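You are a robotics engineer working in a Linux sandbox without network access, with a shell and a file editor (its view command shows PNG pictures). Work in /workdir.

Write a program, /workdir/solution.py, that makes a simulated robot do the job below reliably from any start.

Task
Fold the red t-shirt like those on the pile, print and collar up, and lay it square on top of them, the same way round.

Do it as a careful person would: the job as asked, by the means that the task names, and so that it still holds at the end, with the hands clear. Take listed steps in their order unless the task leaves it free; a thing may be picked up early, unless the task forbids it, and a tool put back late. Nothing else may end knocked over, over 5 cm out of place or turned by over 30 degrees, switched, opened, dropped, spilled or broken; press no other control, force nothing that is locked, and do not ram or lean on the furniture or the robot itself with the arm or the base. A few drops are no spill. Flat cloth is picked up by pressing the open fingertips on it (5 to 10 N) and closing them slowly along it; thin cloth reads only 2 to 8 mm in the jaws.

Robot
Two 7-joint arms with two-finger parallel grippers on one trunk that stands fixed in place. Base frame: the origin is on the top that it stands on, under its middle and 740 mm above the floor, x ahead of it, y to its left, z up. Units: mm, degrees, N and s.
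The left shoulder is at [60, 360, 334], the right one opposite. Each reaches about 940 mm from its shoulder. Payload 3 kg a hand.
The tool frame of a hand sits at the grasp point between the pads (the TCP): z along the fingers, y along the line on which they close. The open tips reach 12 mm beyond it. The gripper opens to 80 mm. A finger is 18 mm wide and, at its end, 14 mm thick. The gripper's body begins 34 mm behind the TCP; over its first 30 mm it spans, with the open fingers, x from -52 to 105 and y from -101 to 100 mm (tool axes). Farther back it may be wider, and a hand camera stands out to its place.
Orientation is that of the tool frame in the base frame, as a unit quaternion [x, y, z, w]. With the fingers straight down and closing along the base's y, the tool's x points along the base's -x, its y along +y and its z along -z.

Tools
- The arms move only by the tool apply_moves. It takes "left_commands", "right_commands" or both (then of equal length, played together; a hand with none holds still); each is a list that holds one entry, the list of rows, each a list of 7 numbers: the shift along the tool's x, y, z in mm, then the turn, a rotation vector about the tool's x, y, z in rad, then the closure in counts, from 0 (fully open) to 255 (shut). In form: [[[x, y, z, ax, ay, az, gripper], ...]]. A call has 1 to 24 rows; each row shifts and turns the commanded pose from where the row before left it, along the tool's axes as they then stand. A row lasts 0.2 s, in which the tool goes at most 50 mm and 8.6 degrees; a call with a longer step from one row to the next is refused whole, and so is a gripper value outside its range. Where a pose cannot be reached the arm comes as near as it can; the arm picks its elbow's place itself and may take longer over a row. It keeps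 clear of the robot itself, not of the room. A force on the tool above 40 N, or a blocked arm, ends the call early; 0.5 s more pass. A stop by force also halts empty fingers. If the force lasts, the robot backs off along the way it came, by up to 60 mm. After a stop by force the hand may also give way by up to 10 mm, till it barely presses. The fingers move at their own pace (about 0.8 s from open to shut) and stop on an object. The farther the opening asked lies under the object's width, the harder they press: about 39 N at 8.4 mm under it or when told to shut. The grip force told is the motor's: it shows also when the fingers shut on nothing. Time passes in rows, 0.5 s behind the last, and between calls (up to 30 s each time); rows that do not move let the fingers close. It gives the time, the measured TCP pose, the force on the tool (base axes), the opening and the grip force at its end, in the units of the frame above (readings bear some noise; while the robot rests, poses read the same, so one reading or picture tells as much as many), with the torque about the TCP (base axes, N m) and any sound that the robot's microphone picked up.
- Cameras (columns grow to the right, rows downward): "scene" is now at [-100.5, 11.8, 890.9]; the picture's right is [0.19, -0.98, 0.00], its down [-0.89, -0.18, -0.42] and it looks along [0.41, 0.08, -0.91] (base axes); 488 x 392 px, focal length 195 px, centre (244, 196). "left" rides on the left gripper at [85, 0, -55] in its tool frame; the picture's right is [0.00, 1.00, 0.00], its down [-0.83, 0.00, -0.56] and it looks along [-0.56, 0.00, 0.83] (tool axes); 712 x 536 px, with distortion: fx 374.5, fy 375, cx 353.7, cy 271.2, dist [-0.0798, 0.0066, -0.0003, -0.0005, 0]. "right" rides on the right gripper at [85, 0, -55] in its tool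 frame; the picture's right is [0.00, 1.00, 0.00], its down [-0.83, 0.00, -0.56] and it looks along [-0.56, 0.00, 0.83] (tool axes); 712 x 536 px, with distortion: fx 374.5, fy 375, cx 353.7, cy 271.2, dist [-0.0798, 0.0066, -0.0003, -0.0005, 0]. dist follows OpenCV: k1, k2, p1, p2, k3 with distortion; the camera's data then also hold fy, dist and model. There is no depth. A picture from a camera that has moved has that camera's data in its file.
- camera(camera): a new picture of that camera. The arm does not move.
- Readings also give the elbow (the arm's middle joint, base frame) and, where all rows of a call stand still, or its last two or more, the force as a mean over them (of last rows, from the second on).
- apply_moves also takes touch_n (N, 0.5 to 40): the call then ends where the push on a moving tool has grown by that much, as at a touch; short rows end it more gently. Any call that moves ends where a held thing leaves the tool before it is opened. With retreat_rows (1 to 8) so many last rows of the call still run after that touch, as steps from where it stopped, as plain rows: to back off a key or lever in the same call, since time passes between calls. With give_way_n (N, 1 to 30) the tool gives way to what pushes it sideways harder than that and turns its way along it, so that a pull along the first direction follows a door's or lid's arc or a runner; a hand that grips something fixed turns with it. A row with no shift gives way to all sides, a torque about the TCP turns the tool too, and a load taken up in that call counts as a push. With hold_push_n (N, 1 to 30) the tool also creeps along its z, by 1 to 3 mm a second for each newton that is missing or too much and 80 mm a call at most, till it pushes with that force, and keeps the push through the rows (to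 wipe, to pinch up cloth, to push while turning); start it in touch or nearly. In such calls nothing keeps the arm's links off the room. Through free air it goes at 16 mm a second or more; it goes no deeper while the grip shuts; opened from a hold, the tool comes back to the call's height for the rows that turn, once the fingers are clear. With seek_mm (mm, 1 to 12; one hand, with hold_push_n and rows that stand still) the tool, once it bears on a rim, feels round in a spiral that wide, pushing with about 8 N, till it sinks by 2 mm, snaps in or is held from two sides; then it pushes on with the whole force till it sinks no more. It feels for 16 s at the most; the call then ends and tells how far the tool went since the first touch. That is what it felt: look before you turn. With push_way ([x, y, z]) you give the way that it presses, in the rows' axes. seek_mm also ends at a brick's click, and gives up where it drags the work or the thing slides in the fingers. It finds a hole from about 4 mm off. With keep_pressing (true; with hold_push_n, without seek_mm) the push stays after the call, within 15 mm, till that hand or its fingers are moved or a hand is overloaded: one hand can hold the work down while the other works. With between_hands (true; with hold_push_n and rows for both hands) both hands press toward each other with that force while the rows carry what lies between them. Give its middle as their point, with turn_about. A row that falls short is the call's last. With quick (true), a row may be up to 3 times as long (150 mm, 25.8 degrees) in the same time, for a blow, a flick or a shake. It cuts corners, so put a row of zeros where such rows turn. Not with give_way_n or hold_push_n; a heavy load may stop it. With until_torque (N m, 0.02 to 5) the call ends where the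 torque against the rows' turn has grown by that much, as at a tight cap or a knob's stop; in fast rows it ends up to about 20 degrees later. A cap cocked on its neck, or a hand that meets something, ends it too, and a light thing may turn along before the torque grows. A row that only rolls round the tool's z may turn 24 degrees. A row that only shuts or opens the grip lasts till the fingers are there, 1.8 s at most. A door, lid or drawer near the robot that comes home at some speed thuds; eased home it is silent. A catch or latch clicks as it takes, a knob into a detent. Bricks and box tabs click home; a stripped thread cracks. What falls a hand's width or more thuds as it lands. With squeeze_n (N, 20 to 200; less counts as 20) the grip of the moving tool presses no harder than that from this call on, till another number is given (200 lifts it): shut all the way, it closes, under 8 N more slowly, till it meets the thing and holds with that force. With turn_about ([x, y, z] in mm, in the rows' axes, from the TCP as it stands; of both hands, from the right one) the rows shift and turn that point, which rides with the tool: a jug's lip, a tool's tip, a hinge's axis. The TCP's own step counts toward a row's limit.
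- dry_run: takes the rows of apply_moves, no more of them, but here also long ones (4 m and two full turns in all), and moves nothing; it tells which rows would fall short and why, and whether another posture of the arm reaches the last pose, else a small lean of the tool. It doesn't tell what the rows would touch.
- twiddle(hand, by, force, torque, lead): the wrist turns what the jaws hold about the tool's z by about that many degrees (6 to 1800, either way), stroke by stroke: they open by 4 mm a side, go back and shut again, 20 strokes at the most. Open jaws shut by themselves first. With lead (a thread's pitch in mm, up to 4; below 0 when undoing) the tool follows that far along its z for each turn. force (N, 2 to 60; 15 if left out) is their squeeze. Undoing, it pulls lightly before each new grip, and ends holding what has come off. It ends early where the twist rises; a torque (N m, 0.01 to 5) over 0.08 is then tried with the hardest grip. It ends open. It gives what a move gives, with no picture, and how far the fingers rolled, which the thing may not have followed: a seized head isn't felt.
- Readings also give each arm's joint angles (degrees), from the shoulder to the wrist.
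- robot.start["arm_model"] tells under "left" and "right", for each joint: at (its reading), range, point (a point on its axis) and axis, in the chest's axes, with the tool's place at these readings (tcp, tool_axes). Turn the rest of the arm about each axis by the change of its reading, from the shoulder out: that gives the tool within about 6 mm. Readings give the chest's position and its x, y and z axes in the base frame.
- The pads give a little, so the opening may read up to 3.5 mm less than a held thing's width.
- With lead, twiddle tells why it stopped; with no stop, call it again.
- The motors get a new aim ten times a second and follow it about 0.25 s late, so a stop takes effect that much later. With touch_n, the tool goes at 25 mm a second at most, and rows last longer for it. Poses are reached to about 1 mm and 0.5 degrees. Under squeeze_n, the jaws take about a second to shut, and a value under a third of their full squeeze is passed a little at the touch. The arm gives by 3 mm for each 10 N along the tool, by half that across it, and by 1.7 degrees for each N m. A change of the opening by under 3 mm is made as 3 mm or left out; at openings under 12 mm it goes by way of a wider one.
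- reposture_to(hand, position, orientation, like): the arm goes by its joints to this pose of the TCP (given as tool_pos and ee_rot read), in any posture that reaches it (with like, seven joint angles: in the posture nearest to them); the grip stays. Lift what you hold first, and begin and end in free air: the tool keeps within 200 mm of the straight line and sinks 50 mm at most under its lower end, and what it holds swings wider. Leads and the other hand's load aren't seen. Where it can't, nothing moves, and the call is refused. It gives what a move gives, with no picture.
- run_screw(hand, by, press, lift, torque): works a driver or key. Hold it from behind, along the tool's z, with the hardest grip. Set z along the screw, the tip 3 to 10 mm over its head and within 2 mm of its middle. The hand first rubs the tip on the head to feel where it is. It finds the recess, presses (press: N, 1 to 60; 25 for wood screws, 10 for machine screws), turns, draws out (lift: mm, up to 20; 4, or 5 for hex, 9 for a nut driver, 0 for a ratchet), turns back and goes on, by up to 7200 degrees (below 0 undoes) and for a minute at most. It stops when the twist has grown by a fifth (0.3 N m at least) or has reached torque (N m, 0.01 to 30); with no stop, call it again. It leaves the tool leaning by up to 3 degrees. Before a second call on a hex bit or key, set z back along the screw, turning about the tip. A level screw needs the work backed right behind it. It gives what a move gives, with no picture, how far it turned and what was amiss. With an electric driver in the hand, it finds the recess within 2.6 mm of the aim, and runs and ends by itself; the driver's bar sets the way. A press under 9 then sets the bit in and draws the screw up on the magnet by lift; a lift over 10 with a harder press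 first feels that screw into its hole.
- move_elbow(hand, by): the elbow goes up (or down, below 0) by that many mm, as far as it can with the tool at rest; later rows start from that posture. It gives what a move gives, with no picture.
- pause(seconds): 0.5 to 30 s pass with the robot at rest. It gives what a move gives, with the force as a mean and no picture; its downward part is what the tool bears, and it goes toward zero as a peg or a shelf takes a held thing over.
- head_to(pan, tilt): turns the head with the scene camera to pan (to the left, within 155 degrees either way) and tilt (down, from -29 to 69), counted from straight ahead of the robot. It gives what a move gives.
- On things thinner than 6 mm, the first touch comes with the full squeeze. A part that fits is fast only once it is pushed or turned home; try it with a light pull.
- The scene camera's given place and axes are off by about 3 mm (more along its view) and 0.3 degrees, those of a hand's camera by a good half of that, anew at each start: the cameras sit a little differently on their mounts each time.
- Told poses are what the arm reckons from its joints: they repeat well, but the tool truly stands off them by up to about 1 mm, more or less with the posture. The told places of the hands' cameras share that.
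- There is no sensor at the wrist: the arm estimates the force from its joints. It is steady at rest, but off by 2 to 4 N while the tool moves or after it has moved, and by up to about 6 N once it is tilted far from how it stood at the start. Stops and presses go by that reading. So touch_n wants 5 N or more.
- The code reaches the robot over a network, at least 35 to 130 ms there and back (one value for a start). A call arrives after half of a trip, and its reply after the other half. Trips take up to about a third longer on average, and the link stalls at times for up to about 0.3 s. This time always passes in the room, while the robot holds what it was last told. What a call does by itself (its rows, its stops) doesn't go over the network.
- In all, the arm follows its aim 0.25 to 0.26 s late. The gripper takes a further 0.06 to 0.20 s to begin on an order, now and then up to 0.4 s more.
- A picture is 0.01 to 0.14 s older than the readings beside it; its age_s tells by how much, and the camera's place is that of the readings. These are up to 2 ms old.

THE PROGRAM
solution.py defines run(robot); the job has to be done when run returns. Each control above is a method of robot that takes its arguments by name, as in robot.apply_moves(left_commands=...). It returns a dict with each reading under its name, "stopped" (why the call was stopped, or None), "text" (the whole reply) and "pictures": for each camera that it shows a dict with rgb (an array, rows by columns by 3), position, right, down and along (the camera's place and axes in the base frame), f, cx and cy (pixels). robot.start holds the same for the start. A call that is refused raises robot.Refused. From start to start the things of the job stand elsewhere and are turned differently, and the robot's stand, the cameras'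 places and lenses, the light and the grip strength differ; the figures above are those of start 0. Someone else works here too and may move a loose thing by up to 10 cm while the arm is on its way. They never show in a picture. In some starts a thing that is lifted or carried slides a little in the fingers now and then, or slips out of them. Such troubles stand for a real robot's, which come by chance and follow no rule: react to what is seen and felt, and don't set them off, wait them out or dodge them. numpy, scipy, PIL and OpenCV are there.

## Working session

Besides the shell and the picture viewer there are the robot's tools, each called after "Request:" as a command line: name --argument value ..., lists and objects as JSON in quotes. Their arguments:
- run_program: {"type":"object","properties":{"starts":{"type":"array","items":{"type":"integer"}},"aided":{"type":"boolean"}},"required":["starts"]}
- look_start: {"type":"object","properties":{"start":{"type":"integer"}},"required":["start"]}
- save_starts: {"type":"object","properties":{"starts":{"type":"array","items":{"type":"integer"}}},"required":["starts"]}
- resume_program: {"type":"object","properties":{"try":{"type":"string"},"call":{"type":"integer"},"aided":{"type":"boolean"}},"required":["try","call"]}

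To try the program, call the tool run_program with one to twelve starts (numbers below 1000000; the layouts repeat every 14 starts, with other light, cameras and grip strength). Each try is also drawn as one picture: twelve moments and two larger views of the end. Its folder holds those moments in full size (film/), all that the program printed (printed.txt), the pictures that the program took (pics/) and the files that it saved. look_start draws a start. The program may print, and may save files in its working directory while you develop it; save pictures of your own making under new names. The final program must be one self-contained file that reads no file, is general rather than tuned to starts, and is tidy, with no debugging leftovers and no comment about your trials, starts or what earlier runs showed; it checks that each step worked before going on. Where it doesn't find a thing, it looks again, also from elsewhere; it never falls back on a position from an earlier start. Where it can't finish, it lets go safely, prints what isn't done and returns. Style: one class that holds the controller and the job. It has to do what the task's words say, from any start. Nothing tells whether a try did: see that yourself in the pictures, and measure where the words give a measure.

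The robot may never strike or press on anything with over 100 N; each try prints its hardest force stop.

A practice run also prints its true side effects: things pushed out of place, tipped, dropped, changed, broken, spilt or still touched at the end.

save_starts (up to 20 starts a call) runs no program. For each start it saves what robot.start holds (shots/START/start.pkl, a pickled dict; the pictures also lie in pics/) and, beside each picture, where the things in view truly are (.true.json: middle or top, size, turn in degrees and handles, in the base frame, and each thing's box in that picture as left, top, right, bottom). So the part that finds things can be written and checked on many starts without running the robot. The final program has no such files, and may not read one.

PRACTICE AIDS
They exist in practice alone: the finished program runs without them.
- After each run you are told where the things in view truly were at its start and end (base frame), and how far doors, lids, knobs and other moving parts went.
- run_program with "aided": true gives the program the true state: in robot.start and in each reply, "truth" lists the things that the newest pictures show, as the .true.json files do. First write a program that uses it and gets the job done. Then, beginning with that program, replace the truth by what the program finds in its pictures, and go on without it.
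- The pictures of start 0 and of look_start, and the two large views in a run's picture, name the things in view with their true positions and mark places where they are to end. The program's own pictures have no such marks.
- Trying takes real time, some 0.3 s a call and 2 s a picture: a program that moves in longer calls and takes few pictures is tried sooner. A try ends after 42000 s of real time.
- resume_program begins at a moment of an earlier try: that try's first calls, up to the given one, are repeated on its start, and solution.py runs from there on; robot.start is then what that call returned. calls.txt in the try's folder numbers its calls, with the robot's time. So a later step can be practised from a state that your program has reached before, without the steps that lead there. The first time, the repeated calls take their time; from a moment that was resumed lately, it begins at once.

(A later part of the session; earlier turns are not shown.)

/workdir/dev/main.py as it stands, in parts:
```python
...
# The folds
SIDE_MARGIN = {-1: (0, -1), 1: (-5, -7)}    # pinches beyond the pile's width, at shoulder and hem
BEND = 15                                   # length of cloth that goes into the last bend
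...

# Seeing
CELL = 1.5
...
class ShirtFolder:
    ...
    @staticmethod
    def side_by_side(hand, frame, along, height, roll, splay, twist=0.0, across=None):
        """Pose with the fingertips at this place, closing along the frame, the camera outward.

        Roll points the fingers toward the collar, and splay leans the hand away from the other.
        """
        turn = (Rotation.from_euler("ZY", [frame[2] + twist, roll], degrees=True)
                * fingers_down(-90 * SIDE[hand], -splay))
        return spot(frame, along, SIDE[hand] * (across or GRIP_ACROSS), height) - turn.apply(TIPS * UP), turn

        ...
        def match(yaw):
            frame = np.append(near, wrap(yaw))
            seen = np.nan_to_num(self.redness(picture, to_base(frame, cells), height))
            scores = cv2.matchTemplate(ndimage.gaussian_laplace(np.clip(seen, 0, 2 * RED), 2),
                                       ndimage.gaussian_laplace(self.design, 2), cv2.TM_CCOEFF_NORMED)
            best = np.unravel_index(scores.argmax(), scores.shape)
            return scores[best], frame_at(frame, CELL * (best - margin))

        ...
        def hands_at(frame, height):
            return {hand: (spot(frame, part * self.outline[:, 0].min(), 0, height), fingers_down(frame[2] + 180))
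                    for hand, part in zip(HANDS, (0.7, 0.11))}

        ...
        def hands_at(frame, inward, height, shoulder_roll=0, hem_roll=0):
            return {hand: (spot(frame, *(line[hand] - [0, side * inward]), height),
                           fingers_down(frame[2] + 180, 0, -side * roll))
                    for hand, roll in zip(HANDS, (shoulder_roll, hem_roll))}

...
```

```bash
cd /workdir; sed -n 520,900p dev/main.py; cat dev/hooks.py; cat dev/mkvar.py; cat dev/ev.py
```

```text
            frame = np.append(CORNER + [0, room] - self.fold_line(-1)["left"], 0)
            if pile.query(to_base(frame, self.outline))[0].min() > 28:
                break
        return frame

    def expect_shirt_at(self, frame, across=0):
        self.shirt_patch["centre"] = to_base(frame, [self.outline[:, 0].mean(), across])

    def slide_to(self, goal):
        """Slides the flat shirt over the table under the fingertips of both hands."""
        def hands_at(frame, height):
            return {hand: (spot(frame, part * self.outline[:, 0].min(), 0, height), fingers_down(frame[2] + 180))
                    for hand, part in zip(HANDS, (0.7, 0.11))}

        self.approach(hands_at(self.shirt, TIPS + 2), 80)
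        self.press_on(hands_at(self.shirt, TIPS + 2))
        pressed = np.mean([self.pose(hand)[0][2] for hand in HANDS])
        self.rest = hands_at(goal, pressed + 10)
        self.travel(*[hands_at(frame, pressed) for frame in np.linspace(self.shirt, goal, 4)[1:]],
                    step=10, hold_push_n=7)
        self.let_go()
        self.expect_shirt_at(goal)

    def fold_side(self, side):
        """Lifts the fold line till the sleeve hangs free, and lays it down outward over the sleeve."""
        line = self.fold_line(side)
        sleeve = np.abs(self.outline[:, 1]).max() - abs(line["left"][1])

        def hands_at(frame, inward, height, shoulder_roll=0, hem_roll=0):
            return {hand: (spot(frame, *(line[hand] - [0, side * inward]), height),
                           fingers_down(frame[2] + 180, 0, -side * roll))
                    for hand, roll in zip(HANDS, (shoulder_roll, hem_roll))}

        if side < 0:
            goal, crest = np.append(CORNER - line["left"], 0), (sleeve + 13, sleeve + 13)
        else:
            goal, crest = self.shirt, (sleeve - 6, sleeve + 2)
        self.pinch(hands_at(self.shirt, 0, TIPS + 2), 40, np.append(-side * 18 * axes(self.shirt[2])[1], 0))
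        self.travel(hands_at(self.shirt, 75, 90), hands_at(goal, *crest), step=20)
        self.check_hold()
        self.rest = hands_at(goal, 0, 24, 10, 18)
        self.travel(hands_at(goal, 88, 90, 8, 30), hands_at(goal, 28, 42, 10, 30), self.rest, step=20)
        self.let_go(hands_at(goal, 0, 80))
        self.expect_shirt_at(goal, 30 if side < 0 else 0)

    def lift_by_middle(self):
        """Pinches the folded strip side by side where its last fold goes, and lets both halves hang."""
        fold = self.outline[:, 0].min() + self.pile_size[0] + BEND

        def hands_at(along, height, splay, across=None):
            return {hand: self.side_by_side(hand, self.shirt, along, height, 0, splay, across=across)
                    for hand in HANDS}

        self.travel(hands_at(fold + 60, 190, GRIP_SPLAY, 150))
        self.pinch(hands_at(fold, 7, GRIP_SPLAY), 48)
        self.travel(hands_at(fold, 90, GRIP_SPLAY + 2), hands_at(fold + 40, 250, CARRY_SPLAY), step=20)
        self.check_hold()

    def lay_on_pile(self):
        """Sets the hanging collar end down on the pile's and draws the rest out over the pile."""
        def hands_at(frame, along, height, roll):
            return {hand: self.within_reach(hand, frame, along, self.pile_top + height, roll)
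                    for hand in HANDS}

        end = frame_at(self.pile, [self.pile_size[0] / 2 + LAY_END[0], LAY_END[1]]) + [0, 0, LAY_TURN]
        hanging = self.pile_size[0] - 27
        first = frame_at(end, [-hanging, 0])
        here = np.append((self.pose("left")[0] + self.pose("right")[0])[:2] / 2, self.shirt[2])
        beside = np.array([max(first[0], 330), first[1] - 90, first[2]])
        self.travel(*[hands_at(here + part * (beside - here), 0, hanging + 50, 55 * min(1, 1.5 * part))
                      for part in np.linspace(0, 1, 7)[1:]],
                    *[hands_at(frame, 0, hanging + 45, 60) for frame in np.linspace(beside, first, 4)[1:]],
                    step=28)
        self.check_hold()
        slant = np.linspace([-hanging, hanging + 10, 60], [-25, 38, 45], 7)
        self.rest, self.steps_done = hands_at(end, 0, 28, 45), 3
        self.travel(*[hands_at(end, *stop) for stop in slant], self.rest, step=15)
        self.let_go()

    def pat_fold(self):
        """Takes the right hand away, and presses the last fold flat with the left."""
        self.travel({"right": (np.array([420, 80, 260]), fingers_down(90))}, gap=80)
        self.travel(self.shifted(self.poses(["left"]), 60 * UP), gap=80)
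        turn = fingers_down(self.pile[2], 18)

        def hand_at(across, height):
            tips = spot(self.pile, self.pile_size[0] / 2 - 26, across, self.pile_top + height)
            return {"left": (tips - turn.apply(TIPS * UP), turn)}

        self.travel(hand_at(28, 150))
        for across in (28, -28):
            self.travel(hand_at(across, 70), hand_at(across, 45))
            self.travel(hand_at(across, 22), step=6)
            self.travel(hand_at(across, 22), least_rows=2, hold_push_n=3)
            self.travel(hand_at(across, 70), step=25)

    def inspect(self):
        """Checks from above that the shirt lies like the one under it."""
        picture = self.look_down(self.pile[:2])
        design = self.find_print(picture, self.pile[:2], self.pile_top + 30, self.pile[2])
        patch = self.patch_near(self.redness(picture, MAP, self.pile_top + 15), self.pile[:2])
        if design is None or patch is None:
            raise RuntimeError("the print doesn't show smooth on top")
        offset = np.abs(to_frame(self.pile, design[:2]) - self.pile_design_at).max()
        overhang = (np.abs(to_frame(self.pile, patch["outline"])) - self.pile_size / 2).max()
        turned = abs(wrap(design[2] - self.pile[2]))
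        self.note(off=to_frame(self.pile, design[:2]) - self.pile_design_at, yaw=design[2] - self.pile[2], lo=to_frame(self.pile, patch["outline"]).min(0), hi=to_frame(self.pile, patch["outline"]).max(0))
        result = f"{offset:.0f} mm and {turned:.0f} degrees off the pile, with {overhang:.0f} mm overhang"
        if max(offset, overhang) > TOLERANCE or turned > 10:
            raise RuntimeError(f"the shirt lies {result}")
        print(f"Done: the folded shirt lies {result}.")

    def next_step(self):
        """Does what the shirt needs next, as it was last seen."""
        if self.steps_done == 2:
            self.measure_pile()
            self.lift_by_middle()
            self.follow_pile()
            self.lay_on_pile()
        elif self.steps_done == 1:
            self.fold_side(1)
        else:
            place = self.work_place()
            if np.abs(to_base(place, self.outline) - to_base(self.shirt, self.outline)).max() > 15:
                self.slide_to(place)
            else:
                self.fold_side(-1)

    def fold_and_stack(self):
        self.find_things()
        self.learn_shirt()
        self.measure_pile()
        for _ in range(MOST_STEPS):
            self.locate_shirt()
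            try:
                self.next_step()
            except RuntimeError as setback:
                print(f"Setback: {setback}.")
                self.put_down()
            if self.steps_done == 3:
                self.pat_fold()
                self.inspect()
                return
        raise RuntimeError("there were too many setbacks")

    def run(self):
        try:
            self.fold_and_stack()
        except (RuntimeError, self.robot.Refused) as trouble:
            print(f"Not done: {', '.join(STEPS[self.steps_done:])}. Reason: {trouble}.")
            try:
                self.put_down()
            except (RuntimeError, self.robot.Refused):
                self.robot.apply_moves(**{hand + "_commands": [[[0] * 7] * 4] for hand in HANDS})

    def trace(self, part):
        pass

    def note(self, **values):
        pass


def run(robot):
    ShirtFolder(robot).run()


import time as _time, pickle as _pickle, sys as _sys
np.set_printoptions(precision=1, suppress=True, linewidth=250)
_t0=_time.time()
def _trace(s,part):
    l=s.state
    f=_sys._getframe(2)
    while f.f_code.co_name=='travel': f=f.f_back
    who=f.f_code.co_name+':'+str(f.f_lineno)
    out=[]
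    for h in part[-1]:
        p,R=s.pose(h); e=p-part[-1][h][0]; a=np.degrees((R.inv()*part[-1][h][1]).magnitude())
        out.append(f"{h[0]}: {p.round().astype(int).tolist()}"+(f" OFF{e.round().astype(int).tolist()},{a:.0f}" if np.linalg.norm(e)>3.5 or a>2 else '')+f" F{np.round(l[h+'_ft_force']).astype(int).tolist()} g{l[h+'_finger_gap']} j{np.round(l[h+'_joint angles']).astype(int).tolist()} ex{l[h+'_elbow'][0]:.0f} |")
    print(f"[{l['time']:.1f} {_time.time()-_t0:.0f}s] {who} n{len(part)}",*[o.replace(', ',',') for o in out],l['stopped'] or '')
    if l['stopped'] or 'sound' in l['text']: print('TEXT',' / '.join(x for x in l['text'].splitlines() if not x.startswith(('left','right','chest'))))
ShirtFolder.trace=_trace
def _note(s,**v): print('  NOTE',*[f"{k}={np.round(x,2) if not isinstance(x,(str,dict,type(None))) else x}" for k,x in v.items()])
ShirtFolder.note=_note
def _picture(s,camera):
    r=s.robot.camera(camera=camera)
    t=r.get('truth') or []
    if isinstance(t,dict): t=t['things']
    seen=set()
    for x in t:
        if x['name'] in seen: continue
        seen.add(x['name'])
        if 'shirt' in x['name']: print('   truth',camera,str({k:(np.round(x[k]).astype(int).tolist() if k not in('name','lies_open') else x[k]) for k in x if k not in('box','size','tilt','foot_top_z')}).replace(', ',','))
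    return dict(r['pictures'][camera],camera=camera)
ShirtFolder.picture=_picture
def _dump(s):
    import gzip
    _pickle.dump({k:v for k,v in vars(s).items() if k not in('robot','state')},gzip.open(f"state_{s.state['time']:.0f}.pkl",'wb'))
_next=ShirtFolder.next_step
def _next2(s): _dump(s); _next(s)
ShirtFolder.next_step=_next2
def run(robot):
    try: ShirtFolder(robot).run()
    finally: print(' '*2600)
import pickle,numpy as np
def mk(V,extra=''):
    keys={n:np.round(pickle.load(open(f'/workdir/shots/{n}/start.pkl','rb'))['pictures']['scene']['position'],1).tolist() for n in V}
    assert len({tuple(k) for k in keys.values()})==len(V)
    open('/workdir/dev/var.py','w').write(f'''
_K={keys}
_V={V}
_run=run
def run(robot):
    n=min(_K,key=lambda n:np.linalg.norm(np.array(_K[n])-robot.start['pictures']['scene']['position'])); globals().update(_V[n]); print('  NOTE variant',n,_V[n])
    _run(robot)
'''+extra)
    open('/workdir/solution.py','w').write(''.join(open(f'/workdir/dev/{f}.py').read() for f in('main','hooks','var')))
import sys,glob,re,ast; sys.path.insert(0,'dev')
from util import *
from main import to_frame,to_base,axes
PILES=[(288,529,-14),(304,461,-13),(403,420,24),(315,447,8),(292,472,32),(324,521,-8),(371,461,-3),(376,391,-26),(337,457,-8),(364,357,9),(327,459,-29),(438,259,-3),(367,382,33),(383,417,-3)]
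ims=[]
import os; K=int(os.environ.get('K',1))
def S(a): return str(np.round(a).astype(int).tolist()).replace(', ',',')
for d in [d for a in sys.argv[1:] for d in sorted(glob.glob(f'runs/{a}*'),key=lambda d:int(d.split('start')[1]))]:
    n=int(d.split('start')[1]); fr=np.array(PILES[n%14],float); L=open(d+'/printed.txt').read().splitlines()
    T=[ast.literal_eval(l[l.index('{'):]) for l in L if l.startswith('   truth')]
    sh=[t for t in T if t['name']=='red t-shirt']; pl=[t for t in T if t['name']!='red t-shirt' and t['centre'][2]>45]
    if pl: fr=np.array([*pl[-1]['centre'][:2],pl[-1]['yaw']-90.])
    if sh:
        t=sh[-K]; c=np.array(t['corners'],float); c[:,:2]=to_frame(fr,c[:,:2])
        print(d[5:],'corners',S(c),'hem',S(to_frame(fr,np.array(t['own_corners'])[:2,:2])),'neck',S(to_frame(fr,t['neck'][:2])),'mid',S(to_frame(fr,t['centre'][:2])),'top',t['top_z'],t['lies_open'])
    fs=sorted(glob.glob(d+'/pics/*left.png'))
    if not fs: continue
    p=load(fs[-K]); k=1.25; N=400
    g=(N/2-np.moveaxis(np.indices((N,N)),0,-1))/k; P=to_base(fr,g)
    uv=project(p,np.dstack([P,np.full((N,N),76.)])).astype(np.float32)
    im=cv2.remap(np.ascontiguousarray(p['rgb'][...,::-1]),uv[...,0],uv[...,1],cv2.INTER_CUBIC)
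    im=np.clip(im*(190/np.percentile(im[150:250,150:250,2],60)),0,255).astype(np.uint8)
    for m,col in ((0,(255,255,0)),(25,(0,200,255))):
        cv2.rectangle(im,(round(N/2-k*(94.5+m)),round(N/2-k*(114.5+m))),(round(N/2+k*(94.5+m)),round(N/2+k*(114.5+m))),col,1)
    cv2.putText(im,d[5:],(3,14),0,.5,(255,0,0),2); ims.append(im)
cols=min(4,len(ims))
while len(ims)%cols: ims.append(ims[0]*0)
cv2.imwrite('/tmp/e.png',np.vstack([np.hstack(ims[i:i+cols]) for i in range(0,len(ims),cols)]))
```

View /tmp/e.png

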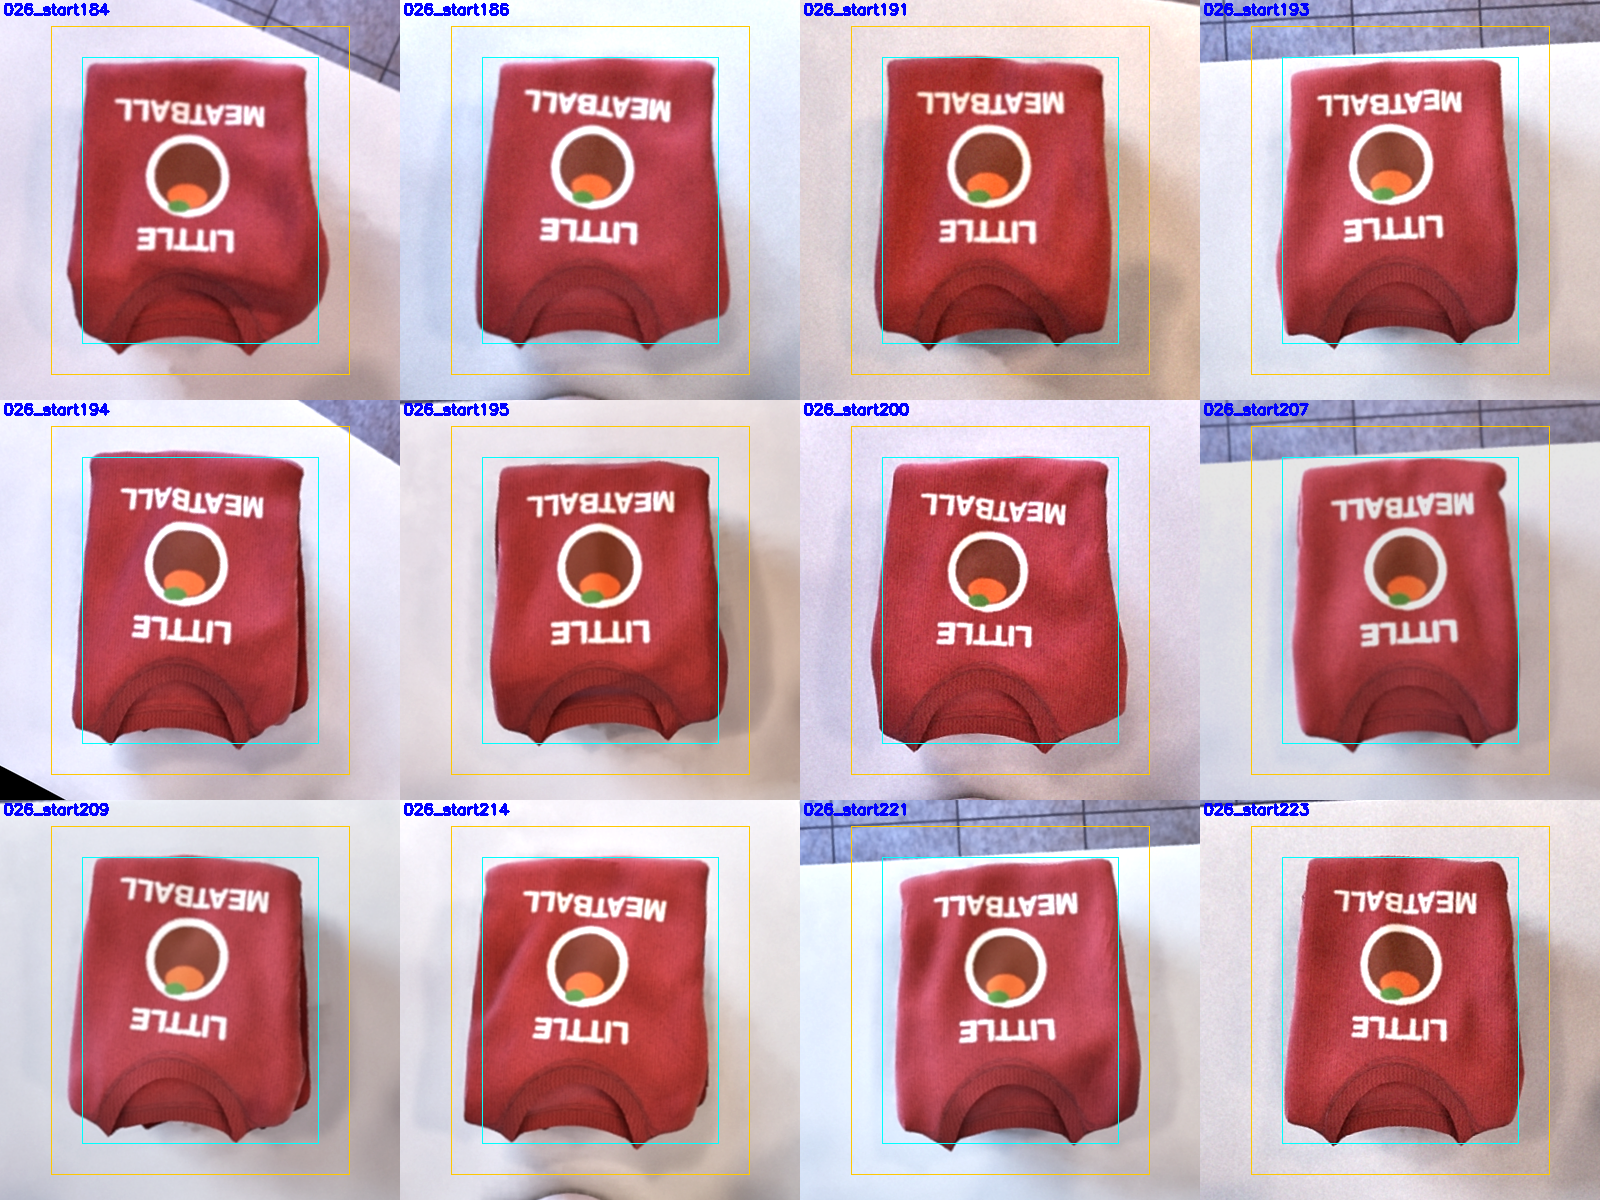

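```bash
cd /workdir; bash dev/sum.sh 024; python3 dev/reg.py 024 | sed 's/\.//g; s/fwd.*//'; python3 dev/ev.py 024; cat dev/sum.sh; grep -h "NOTE pile=" runs/026*/printed.txt | head -30
```

```text
168 [167.9 168.8 169.6] [ 0. -1. -2.] 0.79 off=[-4. 8.3] yaw=-2.5 lo=[-112.9 -96.4] hi=[122.8 94.6] 
169 [169.1 172.3 175.5] [-2.4 -2.5 -2.7] 0.79 off=[-4.3 4.4] yaw=2.0 lo=[-116.5 -101.6] hi=[116.9 94.2] 
170 [176.9 173.2 169.6] [-1.8 -2.6 -3.4] 0.8 off=[-8.6 7.2] yaw=1.5 lo=[-117.2 -101.4] hi=[125.9 92.2] 
171 [178.3 178. 177.8] [-0.2 0.1 0.4] 0.77 off=[-6.7 1.9] yaw=0.0 lo=[-117. -103.5] hi=[119.1 94.7] 
172 [179.5 177.9 176.3] [-1.5 2.1 5.7] 0.65 off=[-9.7 1. ] yaw=-1.0 lo=[-118. -96.8] hi=[126. 92.5] 
173 [166.5 173.7 180.9] [-1.1 -3.2 -5.2] 0.6 off=[-3.3 8.9] yaw=2.0 lo=[-115.2 -97.1] hi=[117.1 86.6] 
174 [170.8 170.7 170.6] [-1.4 -3. -4.6] 0.78 off=[-6.1 3.2] yaw=0.5 lo=[-118. -99.9] hi=[120.3 87. ] 
176 [170.1 171.2 172.3] [-3.8 -3.1 -2.3] 0.86 off=[-6.3 4.6] yaw=2.5 lo=[-119.6 -104.5] hi=[121.6 97.1] 
177 [178.2 174.5 170.8] [-3.5 -2.4 -1.3] 0.78 off=[-11.4 7.6] yaw=-0.5 lo=[-121.2 -102.6] hi=[112.9 95.9] 
178 [180.1 177.5 174.8] [ 3.4 -0.5 -4.3] 0.77 off=[-5.4 -1.3] yaw=0.0 lo=[-116.6 -104.5] hi=[119.9 96.5] 
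179 [177.3 175.4 173.5] [-7.5 -4.7 -1.9] 0.82 off=[-9.5 13.5] yaw=-3.5 lo=[-117.5 -106.4] hi=[113.4 109. ] 
180 [177.8 167.4 156.9] [ 3. 0.4 -2.2] 0.78 off=[-8.6 6.7] yaw=1.5 lo=[-118.2 -109.9] hi=[115.8 94.9] 
168 L0 22 29 37 strip [168 169] final [191 184 176 167] grow 23 
169 L1 23 29 33 strip [169 172] final [191 193 179 167] grow 24 
170 L2 21 30 39 strip [177 173] final [188 191 179 171] grow 14 
171 L3 22 29 37 strip [178 178] final [193 194 180 176] grow 16 
172 L4 23 29 33 strip [180 178] final [182 185 177 176] grow 5 
173 L5 21 30 39 strip [166 174] final [183 181 174 169] grow 17 
174 L6 23 29 33 strip [171 171] final [182 181 170 165] grow 11 
176 L8 21 30 39 strip [170 171] final [197 195 179 171] grow 27 
177 L9 21 30 39 strip [178 174] final [193 193 179 173] grow 15 
178 L10 23 29 33 strip [180 178] final [191 196 184 175] grow 15 
179 L11 22 29 37 strip [177 175] final [213 206 186 171] grow 36 
180 L12 22 29 37 strip [178 167] final [200 198 183 165] grow 22 
024_start168 corners [[117,81,76],[-95,95,72],[-88,-90,73],[115,-78,84]] hem [[-71,-13],[-61,15]] neck [-99,7] mid [16,0] top 98 0.27
024_start169 corners [[108,82,73],[-98,89,73],[-90,-94,74],[109,-83,83]] hem [[-83,-19],[-64,11]] neck [-99,-6] mid [10,-3] top 98 0.27
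024_start170 corners [[114,-85,76],[112,87,80],[-101,87,76],[-82,-99,62]] hem [[-52,-13],[-55,7]] neck [-100,-3] mid [19,-2] top 99 0.29
024_start171 corners [[105,-91,77],[112,81,68],[-96,91,73],[-85,-104,68]] hem [[-76,-22],[-70,21]] neck [-101,-7] mid [12,-3] top 96 0.29
024_start172 corners [[115,-90,79],[105,87,64],[-100,87,77],[-92,-95,68]] hem [[-54,-15],[-59,2]] neck [-106,-6] mid [15,-4] top 106 0.29
024_start173 corners [[103,77,81],[-99,84,73],[-86,-95,78],[108,-78,80]] hem [[-82,-25],[-83,6]] neck [-98,-5] mid [11,-6] top 102 0.26
024_start174 corners [[106,-87,77],[112,82,75],[-101,82,76],[-85,-99,72]] hem [[-78,-14],[-69,4]] neck [-100,-5] mid [12,-3] top 98 0.26
024_start176 corners [[103,85,67],[-100,88,76],[-84,-102,68],[115,-84,76]] hem [[-75,-19],[-63,4]] neck [-100,-6] mid [9,-3] top 99 0.28
024_start177 corners [[107,-85,78],[104,84,75],[-105,85,74],[-88,-98,67]] hem [[-81,-27],[-69,10]] neck [-104,-2] mid [6,-3] top 106 0.28
024_start178 corners [[108,85,68],[-93,90,75],[-90,-100,65],[112,-93,75]] hem [[-76,-17],[-72,27]] neck [-102,-4] mid [11,-4] top 94 0.29
024_start179 corners [[105,89,72],[-94,107,74],[-91,-104,72],[110,-83,81]] hem [[-82,-35],[-84,21]] neck [-101,14] mid [5,-1] top 96 0.29
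024_start180 corners [[107,-76,76],[103,86,68],[-101,92,73],[-83,-108,70]] hem [[-79,-34],[-67,7]] neck [-99,-4] mid [6,-3] top 99 0.28
for d in runs/$1_*; do echo "${d##*start} $(grep 'NOTE widths' $d/printed.txt | tail -1 | sed 's/ *NOTE widths=//; s/middle=//') $(grep 'NOTE score' $d/printed.txt | tail -1 | cut -c14-17) $(grep 'NOTE off' $d/printed.txt | sed 's/ *NOTE //') $(grep -E '^(Setback|Not done|TEXT|The |Trace)' $d/printed.txt | cut -c1-260)" | sed 's/  */ /g'; done
  NOTE pile=[399.7 419.6  24. ] size=[221.7 184.6] top=56 at=[36.5 -5.1]
  NOTE pile=[399.6 419.1  23.5] size=[221.9 184.3] top=57 at=[37.1 -4.1]
  NOTE pile=[290.9 471.1  32. ] size=[221.7 184.3] top=55 at=[37.  -5.3]
  NOTE pile=[291.9 470.5  31.5] size=[221.  184.1] top=56 at=[36.6 -4.1]
  NOTE pile=[363.6 357.5   8.5] size=[222.5 184. ] top=56 at=[36.5 -5.5]
  NOTE pile=[363.3 357.7   9. ] size=[222.  183.2] top=57 at=[36.7 -6.4]
  NOTE pile=[437.4 258.5  -3. ] size=[222.2 183.7] top=55 at=[36.8 -4.9]
  NOTE pile=[437.5 259.   -2.5] size=[221.8 183.2] top=55 at=[36.8 -6. ]
  NOTE pile=[367.5 382.3  32.5] size=[220.8 183.9] top=59 at=[36.4 -3.7]
  NOTE pile=[367.3 382.3  33. ] size=[221.2 183.7] top=58 at=[37.  -5.8]
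  NOTE pile=[382.2 414.3  -3. ] size=[222.7 183.7] top=56 at=[37.4 -5.4]
  NOTE pile=[382.2 414.8  -2.5] size=[222. 183.] top=57 at=[37.2 -6.4]
  NOTE pile=[290.9 471.4  32.5] size=[221.1 184.4] top=56 at=[36.4 -5.9]
  NOTE pile=[290.5 471.2  32.5] size=[222.8 184.5] top=55 at=[36.8 -6.1]
  NOTE pile=[437.9 258.1  -3. ] size=[221.8 183.1] top=52 at=[36.8 -4.7]
  NOTE pile=[437.6 258.8  -2.5] size=[222.  183.1] top=51 at=[37.  -6.1]
  NOTE pile=[384.  415.3  -3.5] size=[221.4 184.2] top=55 at=[35.9 -5. ]
  NOTE pile=[383.7 415.7  -3. ] size=[221.3 183.3] top=56 at=[36.2 -6.3]
  NOTE pile=[291.1 474.1  32. ] size=[222.  184.4] top=54 at=[36.8 -5.2]
  NOTE pile=[291.2 474.3  32.5] size=[221.6 183.8] top=54 at=[35.3 -5.9]
  NOTE pile=[436.4 255.7  -2.5] size=[222.6 182.8] top=51 at=[37.3 -6.6]
  NOTE pile=[436.9 255.2  -3. ] size=[221.2 183.4] top=52 at=[36.8 -4.3]
  NOTE pile=[382.6 414.7  -3. ] size=[222.3 183.4] top=52 at=[36.1 -4.8]
  NOTE pile=[383.  414.3  -3.5] size=[222.3 184.6] top=51 at=[35.8 -4. ]
```

View /tmp/e.png

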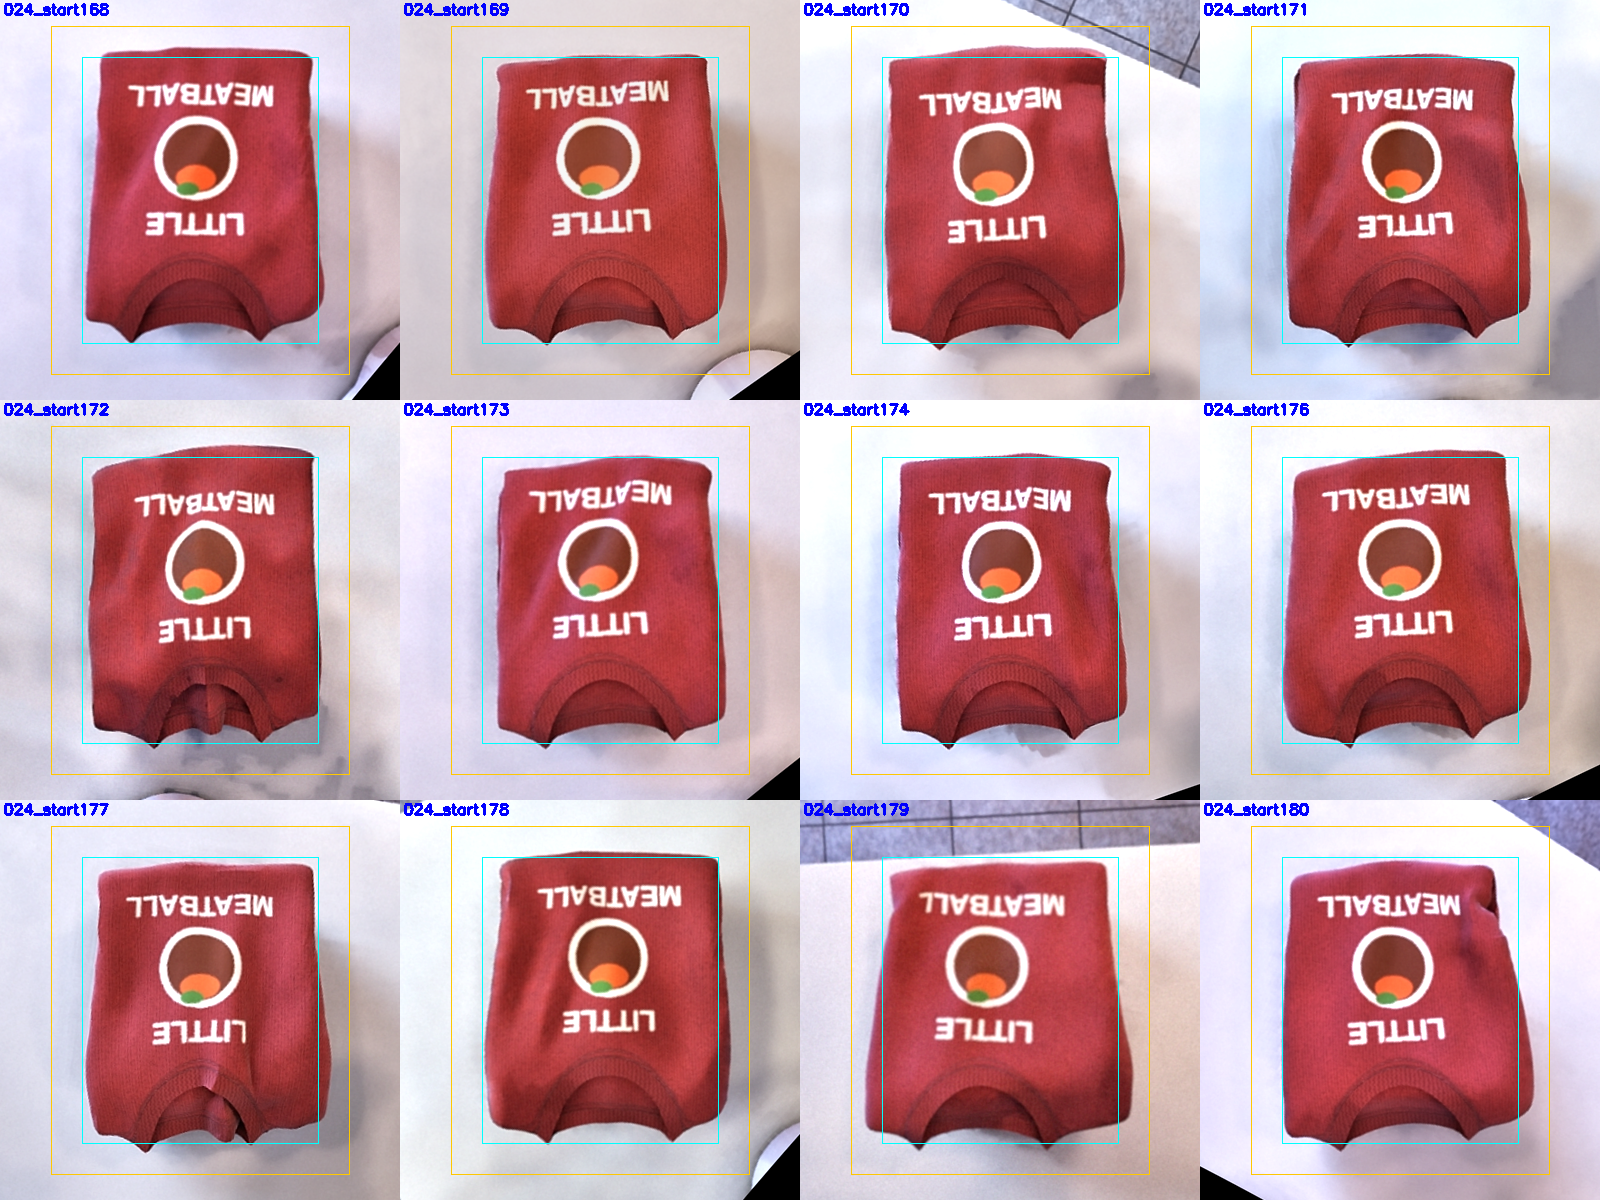

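```bash
cd /workdir; cat dev/ed.py; python3 - <<'E'
import re
s=open('dev/main.py').read()
old=s[s.index('SIDE_MARGIN = '):s.index('# Seeing')]
new='''SIDE_MARGIN = {-1: (-2, -1), 1: (-7, -7)}   # pinches beyond the pile's width, at shoulder and hem
BEND = 15                                   # length of cloth that goes into the last bend
GRIP_ACROSS = 35                            # side by side, the hands are this far from the middle
GRIP_SPLAY = 23                             # and lean apart by so many degrees as they pinch,
CARRY_SPLAY = 27                            # and by so many as they carry
LAY_END = (-11, 2)                          # where they let go, from the middle of the pile's edge
LAY_TURN = 1.2                              # degrees by which the cloth lands askew of the hands

'''
s=s.replace(old,new)
s=s.replace("twist=0.0, across=None):","twist=0.0, across=GRIP_ACROSS):").replace("SIDE[hand] * (across or GRIP_ACROSS)","SIDE[hand] * across").replace("def hands_at(along, height, splay, across=None):","def hands_at(along, height, splay, across=GRIP_ACROSS):")
open('dev/main.py','w').write(s)
E
cat > dev/final.py <<'E'
import re
s=open('/workdir/dev/main.py').read()
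s=s.replace('''
    def trace(self, part):
        pass

    def note(self, **values):
        pass
''','')
s=''.join(l for l in s.splitlines(True) if not re.match(r'\s*self\.(note|trace)\(',l))
assert 'trace' not in s and 'note(' not in s
open('/workdir/solution.py','w').write(s)
E
python3 dev/final.py; python3 dev/mock.py | tail -5; tail -20 solution.py; awk 'length>110' solution.py; python3 -m pyflakes solution.py
```

```text
class Ed:
    def __init__(s,f='dev/main.py'): s.f=f; s.s=open(f).read()
    def block(s,a,b,new):
        i=s.s.index(a); j=s.s.index(b,i+1); s.s=s.s[:i]+new+s.s[j:]
    def rep(s,a,b):
        assert s.s.count(a)==1,(s.s.count(a),a); s.s=s.s.replace(a,b)
    def save(s): open(s.f,'w').write(s.s)
Done: the folded shirt lies 8 mm and 2 degrees off the pile, with 14 mm overhang.
                self.put_down()
            if self.steps_done == 3:
                self.pat_fold()
                self.inspect()
                return
        raise RuntimeError("there were too many setbacks")

    def run(self):
        try:
            self.fold_and_stack()
        except (RuntimeError, self.robot.Refused) as trouble:
            print(f"Not done: {', '.join(STEPS[self.steps_done:])}. Reason: {trouble}.")
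            try:
                self.put_down()
            except (RuntimeError, self.robot.Refused):
                self.robot.apply_moves(**{hand + "_commands": [[[0] * 7] * 4] for hand in HANDS})


def run(robot):
    ShirtFolder(robot).run()
        edges = [np.polyfit(along[edge], across[edge], 1) for edge in (body & (across > 0), body & (across < 0))]
            return {hand: (spot(frame, part * self.outline[:, 0].min(), 0, height), fingers_down(frame[2] + 180))
python3.13: No module named pyflakes
```

Request:
run_program --starts '[280,281,282,283,284,285,286,287,288,291,292,293]'

```text
start 280: the program ran to its end; ended at 166 s after 95 calls; force stops 1, the hardest at 54 N; side effects: none; picture: runs/027_start280/film.png
truly, at the start (base frame, mm): red t-shirt middle [326.0, 57.0, 2.0], its own corners (two of the hem, then the upper outer ends) [[576.0, -80.0, 2.0], [536.0, 250.0, 2.0], [182.0, 294.0, 3.0], [242.0, -207.0, 3.0]], the middle of its top edge [125.0, 33.0, 2.0], 100% lying open; folded red t-shirt middle [288.0, 529.0, 52.0], turned 76.0 degrees; folded red t-shirt middle [288.0, 542.0, 31.0], turned 77.0 degrees; folded red t-shirt middle [281.0, 536.0, 10.0], turned 74.0 degrees
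truly, at the end (base frame, mm): red t-shirt middle [299.0, 525.0, 77.0], its own corners (two of the hem, then the upper outer ends) [[207.0, 538.0, 72.0], [233.0, 555.0, 86.0], [247.0, 483.0, 75.0], [260.0, 547.0, 75.0]], the middle of its top edge [192.0, 562.0, 66.0], 26% lying open; folded red t-shirt middle [289.0, 529.0, 52.0], turned 76.0 degrees; folded red t-shirt middle [288.0, 542.0, 31.0], turned 77.0 degrees; folded red t-shirt middle [281.0, 536.0, 10.0], turned 74.0 degrees
Setback: stopped in row 1 (left hand): the force on the tool passed its limit at 54 N (the readings are from after the stop); the commanded pose is now the measured one.
Done: the folded shirt lies 7 mm and 2 degrees off the pile, with 9 mm overhang.

start 281: the program ran to its end; ended at 147 s after 83 calls; force stops 0; side effects: none; picture: runs/027_start281/film.png
truly, at the start (base frame, mm): red t-shirt middle [312.0, -3.0, 2.0], its own corners (two of the hem, then the upper outer ends) [[565.0, -135.0, 2.0], [518.0, 194.0, 2.0], [163.0, 231.0, 2.0], [234.0, -269.0, 3.0]], the middle of its top edge [111.0, -31.0, 2.0], 100% lying open; folded red t-shirt middle [304.0, 461.0, 52.0], turned 77.0 degrees; folded red t-shirt middle [303.0, 475.0, 31.0], turned 78.0 degrees; folded red t-shirt middle [297.0, 468.0, 10.0], turned 75.0 degrees
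truly, at the end (base frame, mm): red t-shirt middle [309.0, 447.0, 74.0], its own corners (two of the hem, then the upper outer ends) [[221.0, 454.0, 76.0], [220.0, 480.0, 73.0], [238.0, 408.0, 80.0], [263.0, 493.0, 72.0]], the middle of its top edge [202.0, 464.0, 64.0], 27% lying open; folded red t-shirt middle [304.0, 461.0, 52.0], turned 77.0 degrees; folded red t-shirt middle [303.0, 475.0, 31.0], turned 78.0 degrees; folded red t-shirt middle [297.0, 468.0, 10.0], turned 75.0 degrees
Done: the folded shirt lies 8 mm and 3 degrees off the pile, with 20 mm overhang.

start 282: the program ran to its end; ended at 144 s after 82 calls; force stops 0; side effects: none; picture: runs/027_start282/film.png
truly, at the start (base frame, mm): red t-shirt middle [282.0, -34.0, 2.0], its own corners (two of the hem, then the upper outer ends) [[530.0, -174.0, 2.0], [494.0, 157.0, 2.0], [141.0, 205.0, 3.0], [197.0, -296.0, 2.0]], the middle of its top edge [80.0, -56.0, 2.0], 100% lying open; folded red t-shirt middle [403.0, 420.0, 52.0], turned 114.0 degrees; folded red t-shirt middle [397.0, 430.0, 31.0], turned 115.0 degrees; folded red t-shirt middle [394.0, 420.0, 10.0], turned 113.0 degrees
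truly, at the end (base frame, mm): red t-shirt middle [414.0, 427.0, 78.0], its own corners (two of the hem, then the upper outer ends) [[343.0, 372.0, 69.0], [348.0, 400.0, 81.0], [392.0, 369.0, 87.0], [379.0, 400.0, 77.0]], the middle of its top edge [309.0, 384.0, 64.0], 27% lying open; folded red t-shirt middle [403.0, 420.0, 52.0], turned 114.0 degrees; folded red t-shirt middle [397.0, 430.0, 31.0], turned 115.0 degrees; folded red t-shirt middle [394.0, 420.0, 10.0], turned 113.0 degrees
Done: the folded shirt lies 10 mm and 1 degrees off the pile, with 8 mm overhang.

start 283: the program ran to its end; ended at 152 s after 83 calls; force stops 0; side effects: none; picture: runs/027_start283/film.png
truly, at the start (base frame, mm): red t-shirt middle [312.0, -2.0, 2.0], its own corners (two of the hem, then the upper outer ends) [[548.0, -162.0, 2.0], [538.0, 171.0, 2.0], [190.0, 247.0, 3.0], [205.0, -258.0, 3.0]], the middle of its top edge [109.0, -8.0, 2.0], 100% lying open; folded red t-shirt middle [315.0, 447.0, 52.0], turned 98.0 degrees; folded red t-shirt middle [309.0, 448.0, 31.0], turned 99.0 degrees; folded red t-shirt middle [304.0, 441.0, 10.0], turned 97.0 degrees
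truly, at the end (base frame, mm): red t-shirt middle [331.0, 449.0, 75.0], its own corners (two of the hem, then the upper outer ends) [[242.0, 422.0, 73.0], [235.0, 453.0, 69.0], [300.0, 396.0, 80.0], [283.0, 447.0, 71.0]], the middle of its top edge [230.0, 453.0, 66.0], 27% lying open; folded red t-shirt middle [315.0, 447.0, 52.0], turned 98.0 degrees; folded red t-shirt middle [309.0, 448.0, 31.0], turned 99.0 degrees; folded red t-shirt middle [304.0, 441.0, 10.0], turned 97.0 degrees
Done: the folded shirt lies 12 mm and 6 degrees off the pile, with 12 mm overhang.

start 284: the program ran to its end; ended at 145 s after 83 calls; force stops 0; side effects: none; picture: runs/027_start284/film.png
truly, at the start (base frame, mm): red t-shirt middle [279.0, 17.0, 2.0], its own corners (two of the hem, then the upper outer ends) [[547.0, -81.0, 2.0], [458.0, 240.0, 2.0], [101.0, 230.0, 3.0], [236.0, -256.0, 3.0]], the middle of its top edge [84.0, -37.0, 2.0], 100% lying open; folded red t-shirt middle [292.0, 472.0, 52.0], turned 122.0 degrees; folded red t-shirt middle [287.0, 480.0, 31.0], turned 123.0 degrees; folded red t-shirt middle [285.0, 472.0, 10.0], turned 120.0 degrees
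truly, at the end (base frame, mm): red t-shirt middle [301.0, 480.0, 77.0], its own corners (two of the hem, then the upper outer ends) [[260.0, 406.0, 67.0], [220.0, 448.0, 73.0], [267.0, 415.0, 81.0], [268.0, 448.0, 81.0]], the middle of its top edge [197.0, 429.0, 64.0], 28% lying open; folded red t-shirt middle [292.0, 472.0, 52.0], turned 122.0 degrees; folded red t-shirt middle [287.0, 480.0, 31.0], turned 123.0 degrees; folded red t-shirt middle [285.0, 472.0, 10.0], turned 120.0 degrees
Done: the folded shirt lies 11 mm and 4 degrees off the pile, with 12 mm overhang.

start 285: the program ran to its end; ended at 153 s after 83 calls; force stops 0; side effects: none; picture: runs/027_start285/film.png
truly, at the start (base frame, mm): red t-shirt middle [286.0, 2.0, 2.0], its own corners (two of the hem, then the upper outer ends) [[533.0, -141.0, 2.0], [500.0, 191.0, 2.0], [147.0, 242.0, 3.0], [196.0, -260.0, 3.0]], the middle of its top edge [84.0, -17.0, 2.0], 100% lying open; folded red t-shirt middle [324.0, 521.0, 52.0], turned 82.0 degrees; folded red t-shirt middle [321.0, 533.0, 31.0], turned 83.0 degrees; folded red t-shirt middle [315.0, 530.0, 10.0], turned 81.0 degrees
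truly, at the end (base frame, mm): red t-shirt middle [339.0, 517.0, 76.0], its own corners (two of the hem, then the upper outer ends) [[241.0, 519.0, 69.0], [252.0, 534.0, 79.0], [277.0, 478.0, 78.0], [297.0, 547.0, 80.0]], the middle of its top edge [235.0, 529.0, 72.0], 25% lying open; folded red t-shirt middle [324.0, 521.0, 52.0], turned 82.0 degrees; folded red t-shirt middle [321.0, 533.0, 31.0], turned 83.0 degrees; folded red t-shirt middle [315.0, 530.0, 10.0], turned 81.0 degrees
Done: the folded shirt lies 8 mm and 1 degrees off the pile, with 13 mm overhang.

start 286: the program ran to its end; ended at 146 s after 83 calls; force stops 0; side effects: none; picture: runs/027_start286/film.png
truly, at the start (base frame, mm): red t-shirt middle [314.0, 23.0, 2.0], its own corners (two of the hem, then the upper outer ends) [[549.0, -139.0, 2.0], [542.0, 194.0, 2.0], [194.0, 273.0, 3.0], [205.0, -232.0, 3.0]], the middle of its top edge [111.0, 19.0, 2.0], 100% lying open; folded red t-shirt middle [371.0, 461.0, 52.0], turned 87.0 degrees; folded red t-shirt middle [367.0, 469.0, 31.0], turned 88.0 degrees; folded red t-shirt middle [362.0, 465.0, 10.0], turned 86.0 degrees
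truly, at the end (base frame, mm): red t-shirt middle [380.0, 462.0, 77.0], its own corners (two of the hem, then the upper outer ends) [[296.0, 445.0, 69.0], [298.0, 473.0, 81.0], [318.0, 418.0, 86.0], [328.0, 468.0, 81.0]], the middle of its top edge [274.0, 475.0, 64.0], 27% lying open; folded red t-shirt middle [371.0, 461.0, 52.0], turned 87.0 degrees; folded red t-shirt middle [367.0, 469.0, 31.0], turned 88.0 degrees; folded red t-shirt middle [362.0, 465.0, 10.0], turned 86.0 degrees
Done: the folded shirt lies 8 mm and 2 degrees off the pile, with 8 mm overhang.

start 287: the program ran to its end; ended at 139 s after 81 calls; force stops 0; side effects: none; picture: runs/027_start287/film.png
truly, at the start (base frame, mm): red t-shirt middle [272.0, 2.0, 2.0], its own corners (two of the hem, then the upper outer ends) [[499.0, -170.0, 2.0], [507.0, 163.0, 2.0], [163.0, 257.0, 3.0], [152.0, -247.0, 3.0]], the middle of its top edge [69.0, 7.0, 2.0], 100% lying open; folded red t-shirt middle [376.0, 391.0, 52.0], turned 64.0 degrees; folded red t-shirt middle [378.0, 395.0, 31.0], turned 65.0 degrees; folded red t-shirt middle [371.0, 391.0, 10.0], turned 63.0 degrees
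truly, at the end (base frame, mm): red t-shirt middle [384.0, 384.0, 77.0], its own corners (two of the hem, then the upper outer ends) [[298.0, 406.0, 69.0], [321.0, 426.0, 72.0], [323.0, 360.0, 78.0], [353.0, 408.0, 76.0]], the middle of its top edge [284.0, 437.0, 64.0], 28% lying open; folded red t-shirt middle [376.0, 391.0, 52.0], turned 64.0 degrees; folded red t-shirt middle [378.0, 395.0, 31.0], turned 65.0 degrees; folded red t-shirt middle [371.0, 391.0, 10.0], turned 63.0 degrees
Done: the folded shirt lies 10 mm and 2 degrees off the pile, with 7 mm overhang.

start 288: the program ran to its end; ended at 147 s after 83 calls; force stops 0; side effects: none; picture: runs/027_start288/film.png
truly, at the start (base frame, mm): red t-shirt middle [289.0, -25.0, 2.0], its own corners (two of the hem, then the upper outer ends) [[523.0, -188.0, 2.0], [518.0, 145.0, 2.0], [170.0, 225.0, 3.0], [178.0, -279.0, 3.0]], the middle of its top edge [86.0, -28.0, 2.0], 100% lying open; folded red t-shirt middle [337.0, 457.0, 52.0], turned 82.0 degrees; folded red t-shirt middle [335.0, 469.0, 31.0], turned 83.0 degrees; folded red t-shirt middle [329.0, 466.0, 10.0], turned 80.0 degrees
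truly, at the end (base frame, mm): red t-shirt middle [349.0, 455.0, 74.0], its own corners (two of the hem, then the upper outer ends) [[253.0, 453.0, 74.0], [258.0, 489.0, 72.0], [282.0, 420.0, 75.0], [312.0, 488.0, 73.0]], the middle of its top edge [242.0, 466.0, 67.0], 27% lying open; folded red t-shirt middle [337.0, 457.0, 52.0], turned 82.0 degrees; folded red t-shirt middle [335.0, 469.0, 31.0], turned 83.0 degrees; folded red t-shirt middle [329.0, 466.0, 10.0], turned 80.0 degrees
Done: the folded shirt lies 4 mm and 2 degrees off the pile, with 11 mm overhang.

start 291: the program ran to its end; ended at 132 s after 79 calls; force stops 0; side effects: none; picture: runs/027_start291/film.png
truly, at the start (base frame, mm): red t-shirt middle [322.0, -65.0, 2.0], its own corners (two of the hem, then the upper outer ends) [[576.0, -194.0, 2.0], [525.0, 135.0, 2.0], [170.0, 167.0, 3.0], [248.0, -332.0, 3.0]], the middle of its top edge [122.0, -96.0, 2.0], 100% lying open; folded red t-shirt middle [438.0, 259.0, 52.0], turned 87.0 degrees; folded red t-shirt middle [435.0, 268.0, 31.0], turned 88.0 degrees; folded red t-shirt middle [430.0, 264.0, 10.0], turned 86.0 degrees
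truly, at the end (base frame, mm): red t-shirt middle [445.0, 255.0, 77.0], its own corners (two of the hem, then the upper outer ends) [[351.0, 249.0, 68.0], [358.0, 292.0, 68.0], [404.0, 205.0, 81.0], [413.0, 260.0, 72.0]], the middle of its top edge [335.0, 260.0, 64.0], 27% lying open; folded red t-shirt middle [438.0, 259.0, 52.0], turned 87.0 degrees; folded red t-shirt middle [435.0, 268.0, 31.0], turned 88.0 degrees; folded red t-shirt middle [430.0, 264.0, 10.0], turned 86.0 degrees
Done: the folded shirt lies 8 mm and 1 degrees off the pile, with 9 mm overhang.

start 292: the program ran to its end; ended at 136 s after 79 calls; force stops 0; side effects: none; picture: runs/027_start292/film.png
truly, at the start (base frame, mm): red t-shirt middle [280.0, -14.0, 2.0], its own corners (two of the hem, then the upper outer ends) [[549.0, -108.0, 2.0], [455.0, 212.0, 2.0], [98.0, 196.0, 2.0], [242.0, -288.0, 3.0]], the middle of its top edge [86.0, -71.0, 2.0], 100% lying open; folded red t-shirt middle [367.0, 382.0, 52.0], turned 123.0 degrees; folded red t-shirt middle [361.0, 390.0, 31.0], turned 124.0 degrees; folded red t-shirt middle [360.0, 382.0, 10.0], turned 121.0 degrees
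truly, at the end (base frame, mm): red t-shirt middle [378.0, 392.0, 79.0], its own corners (two of the hem, then the upper outer ends) [[323.0, 315.0, 65.0], [303.0, 366.0, 72.0], [361.0, 328.0, 86.0], [347.0, 359.0, 72.0]], the middle of its top edge [282.0, 333.0, 64.0], 28% lying open; folded red t-shirt middle [367.0, 382.0, 52.0], turned 123.0 degrees; folded red t-shirt middle [361.0, 390.0, 31.0], turned 124.0 degrees; folded red t-shirt middle [360.0, 382.0, 10.0], turned 121.0 degrees
Done: the folded shirt lies 7 mm and 4 degrees off the pile, with 9 mm overhang.

start 293: the program ran to its end; ended at 144 s after 83 calls; force stops 0; side effects: none; picture: runs/027_start293/film.png
truly, at the start (base frame, mm): red t-shirt middle [302.0, -14.0, 2.0], its own corners (two of the hem, then the upper outer ends) [[531.0, -183.0, 2.0], [535.0, 150.0, 2.0], [190.0, 240.0, 3.0], [186.0, -264.0, 2.0]], the middle of its top edge [99.0, -11.0, 2.0], 100% lying open; folded red t-shirt middle [383.0, 417.0, 52.0], turned 87.0 degrees; folded red t-shirt middle [379.0, 426.0, 31.0], turned 88.0 degrees; folded red t-shirt middle [374.0, 422.0, 10.0], turned 85.0 degrees
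truly, at the end (base frame, mm): red t-shirt middle [393.0, 412.0, 78.0], its own corners (two of the hem, then the upper outer ends) [[311.0, 390.0, 67.0], [323.0, 431.0, 75.0], [334.0, 369.0, 89.0], [353.0, 403.0, 89.0]], the middle of its top edge [283.0, 413.0, 71.0], 27% lying open; folded red t-shirt middle [383.0, 417.0, 52.0], turned 87.0 degrees; folded red t-shirt middle [379.0, 426.0, 31.0], turned 88.0 degrees; folded red t-shirt middle [374.0, 422.0, 10.0], turned 85.0 degrees
Done: the folded shirt lies 4 mm and 0 degrees off the pile, with 11 mm overhang.
```

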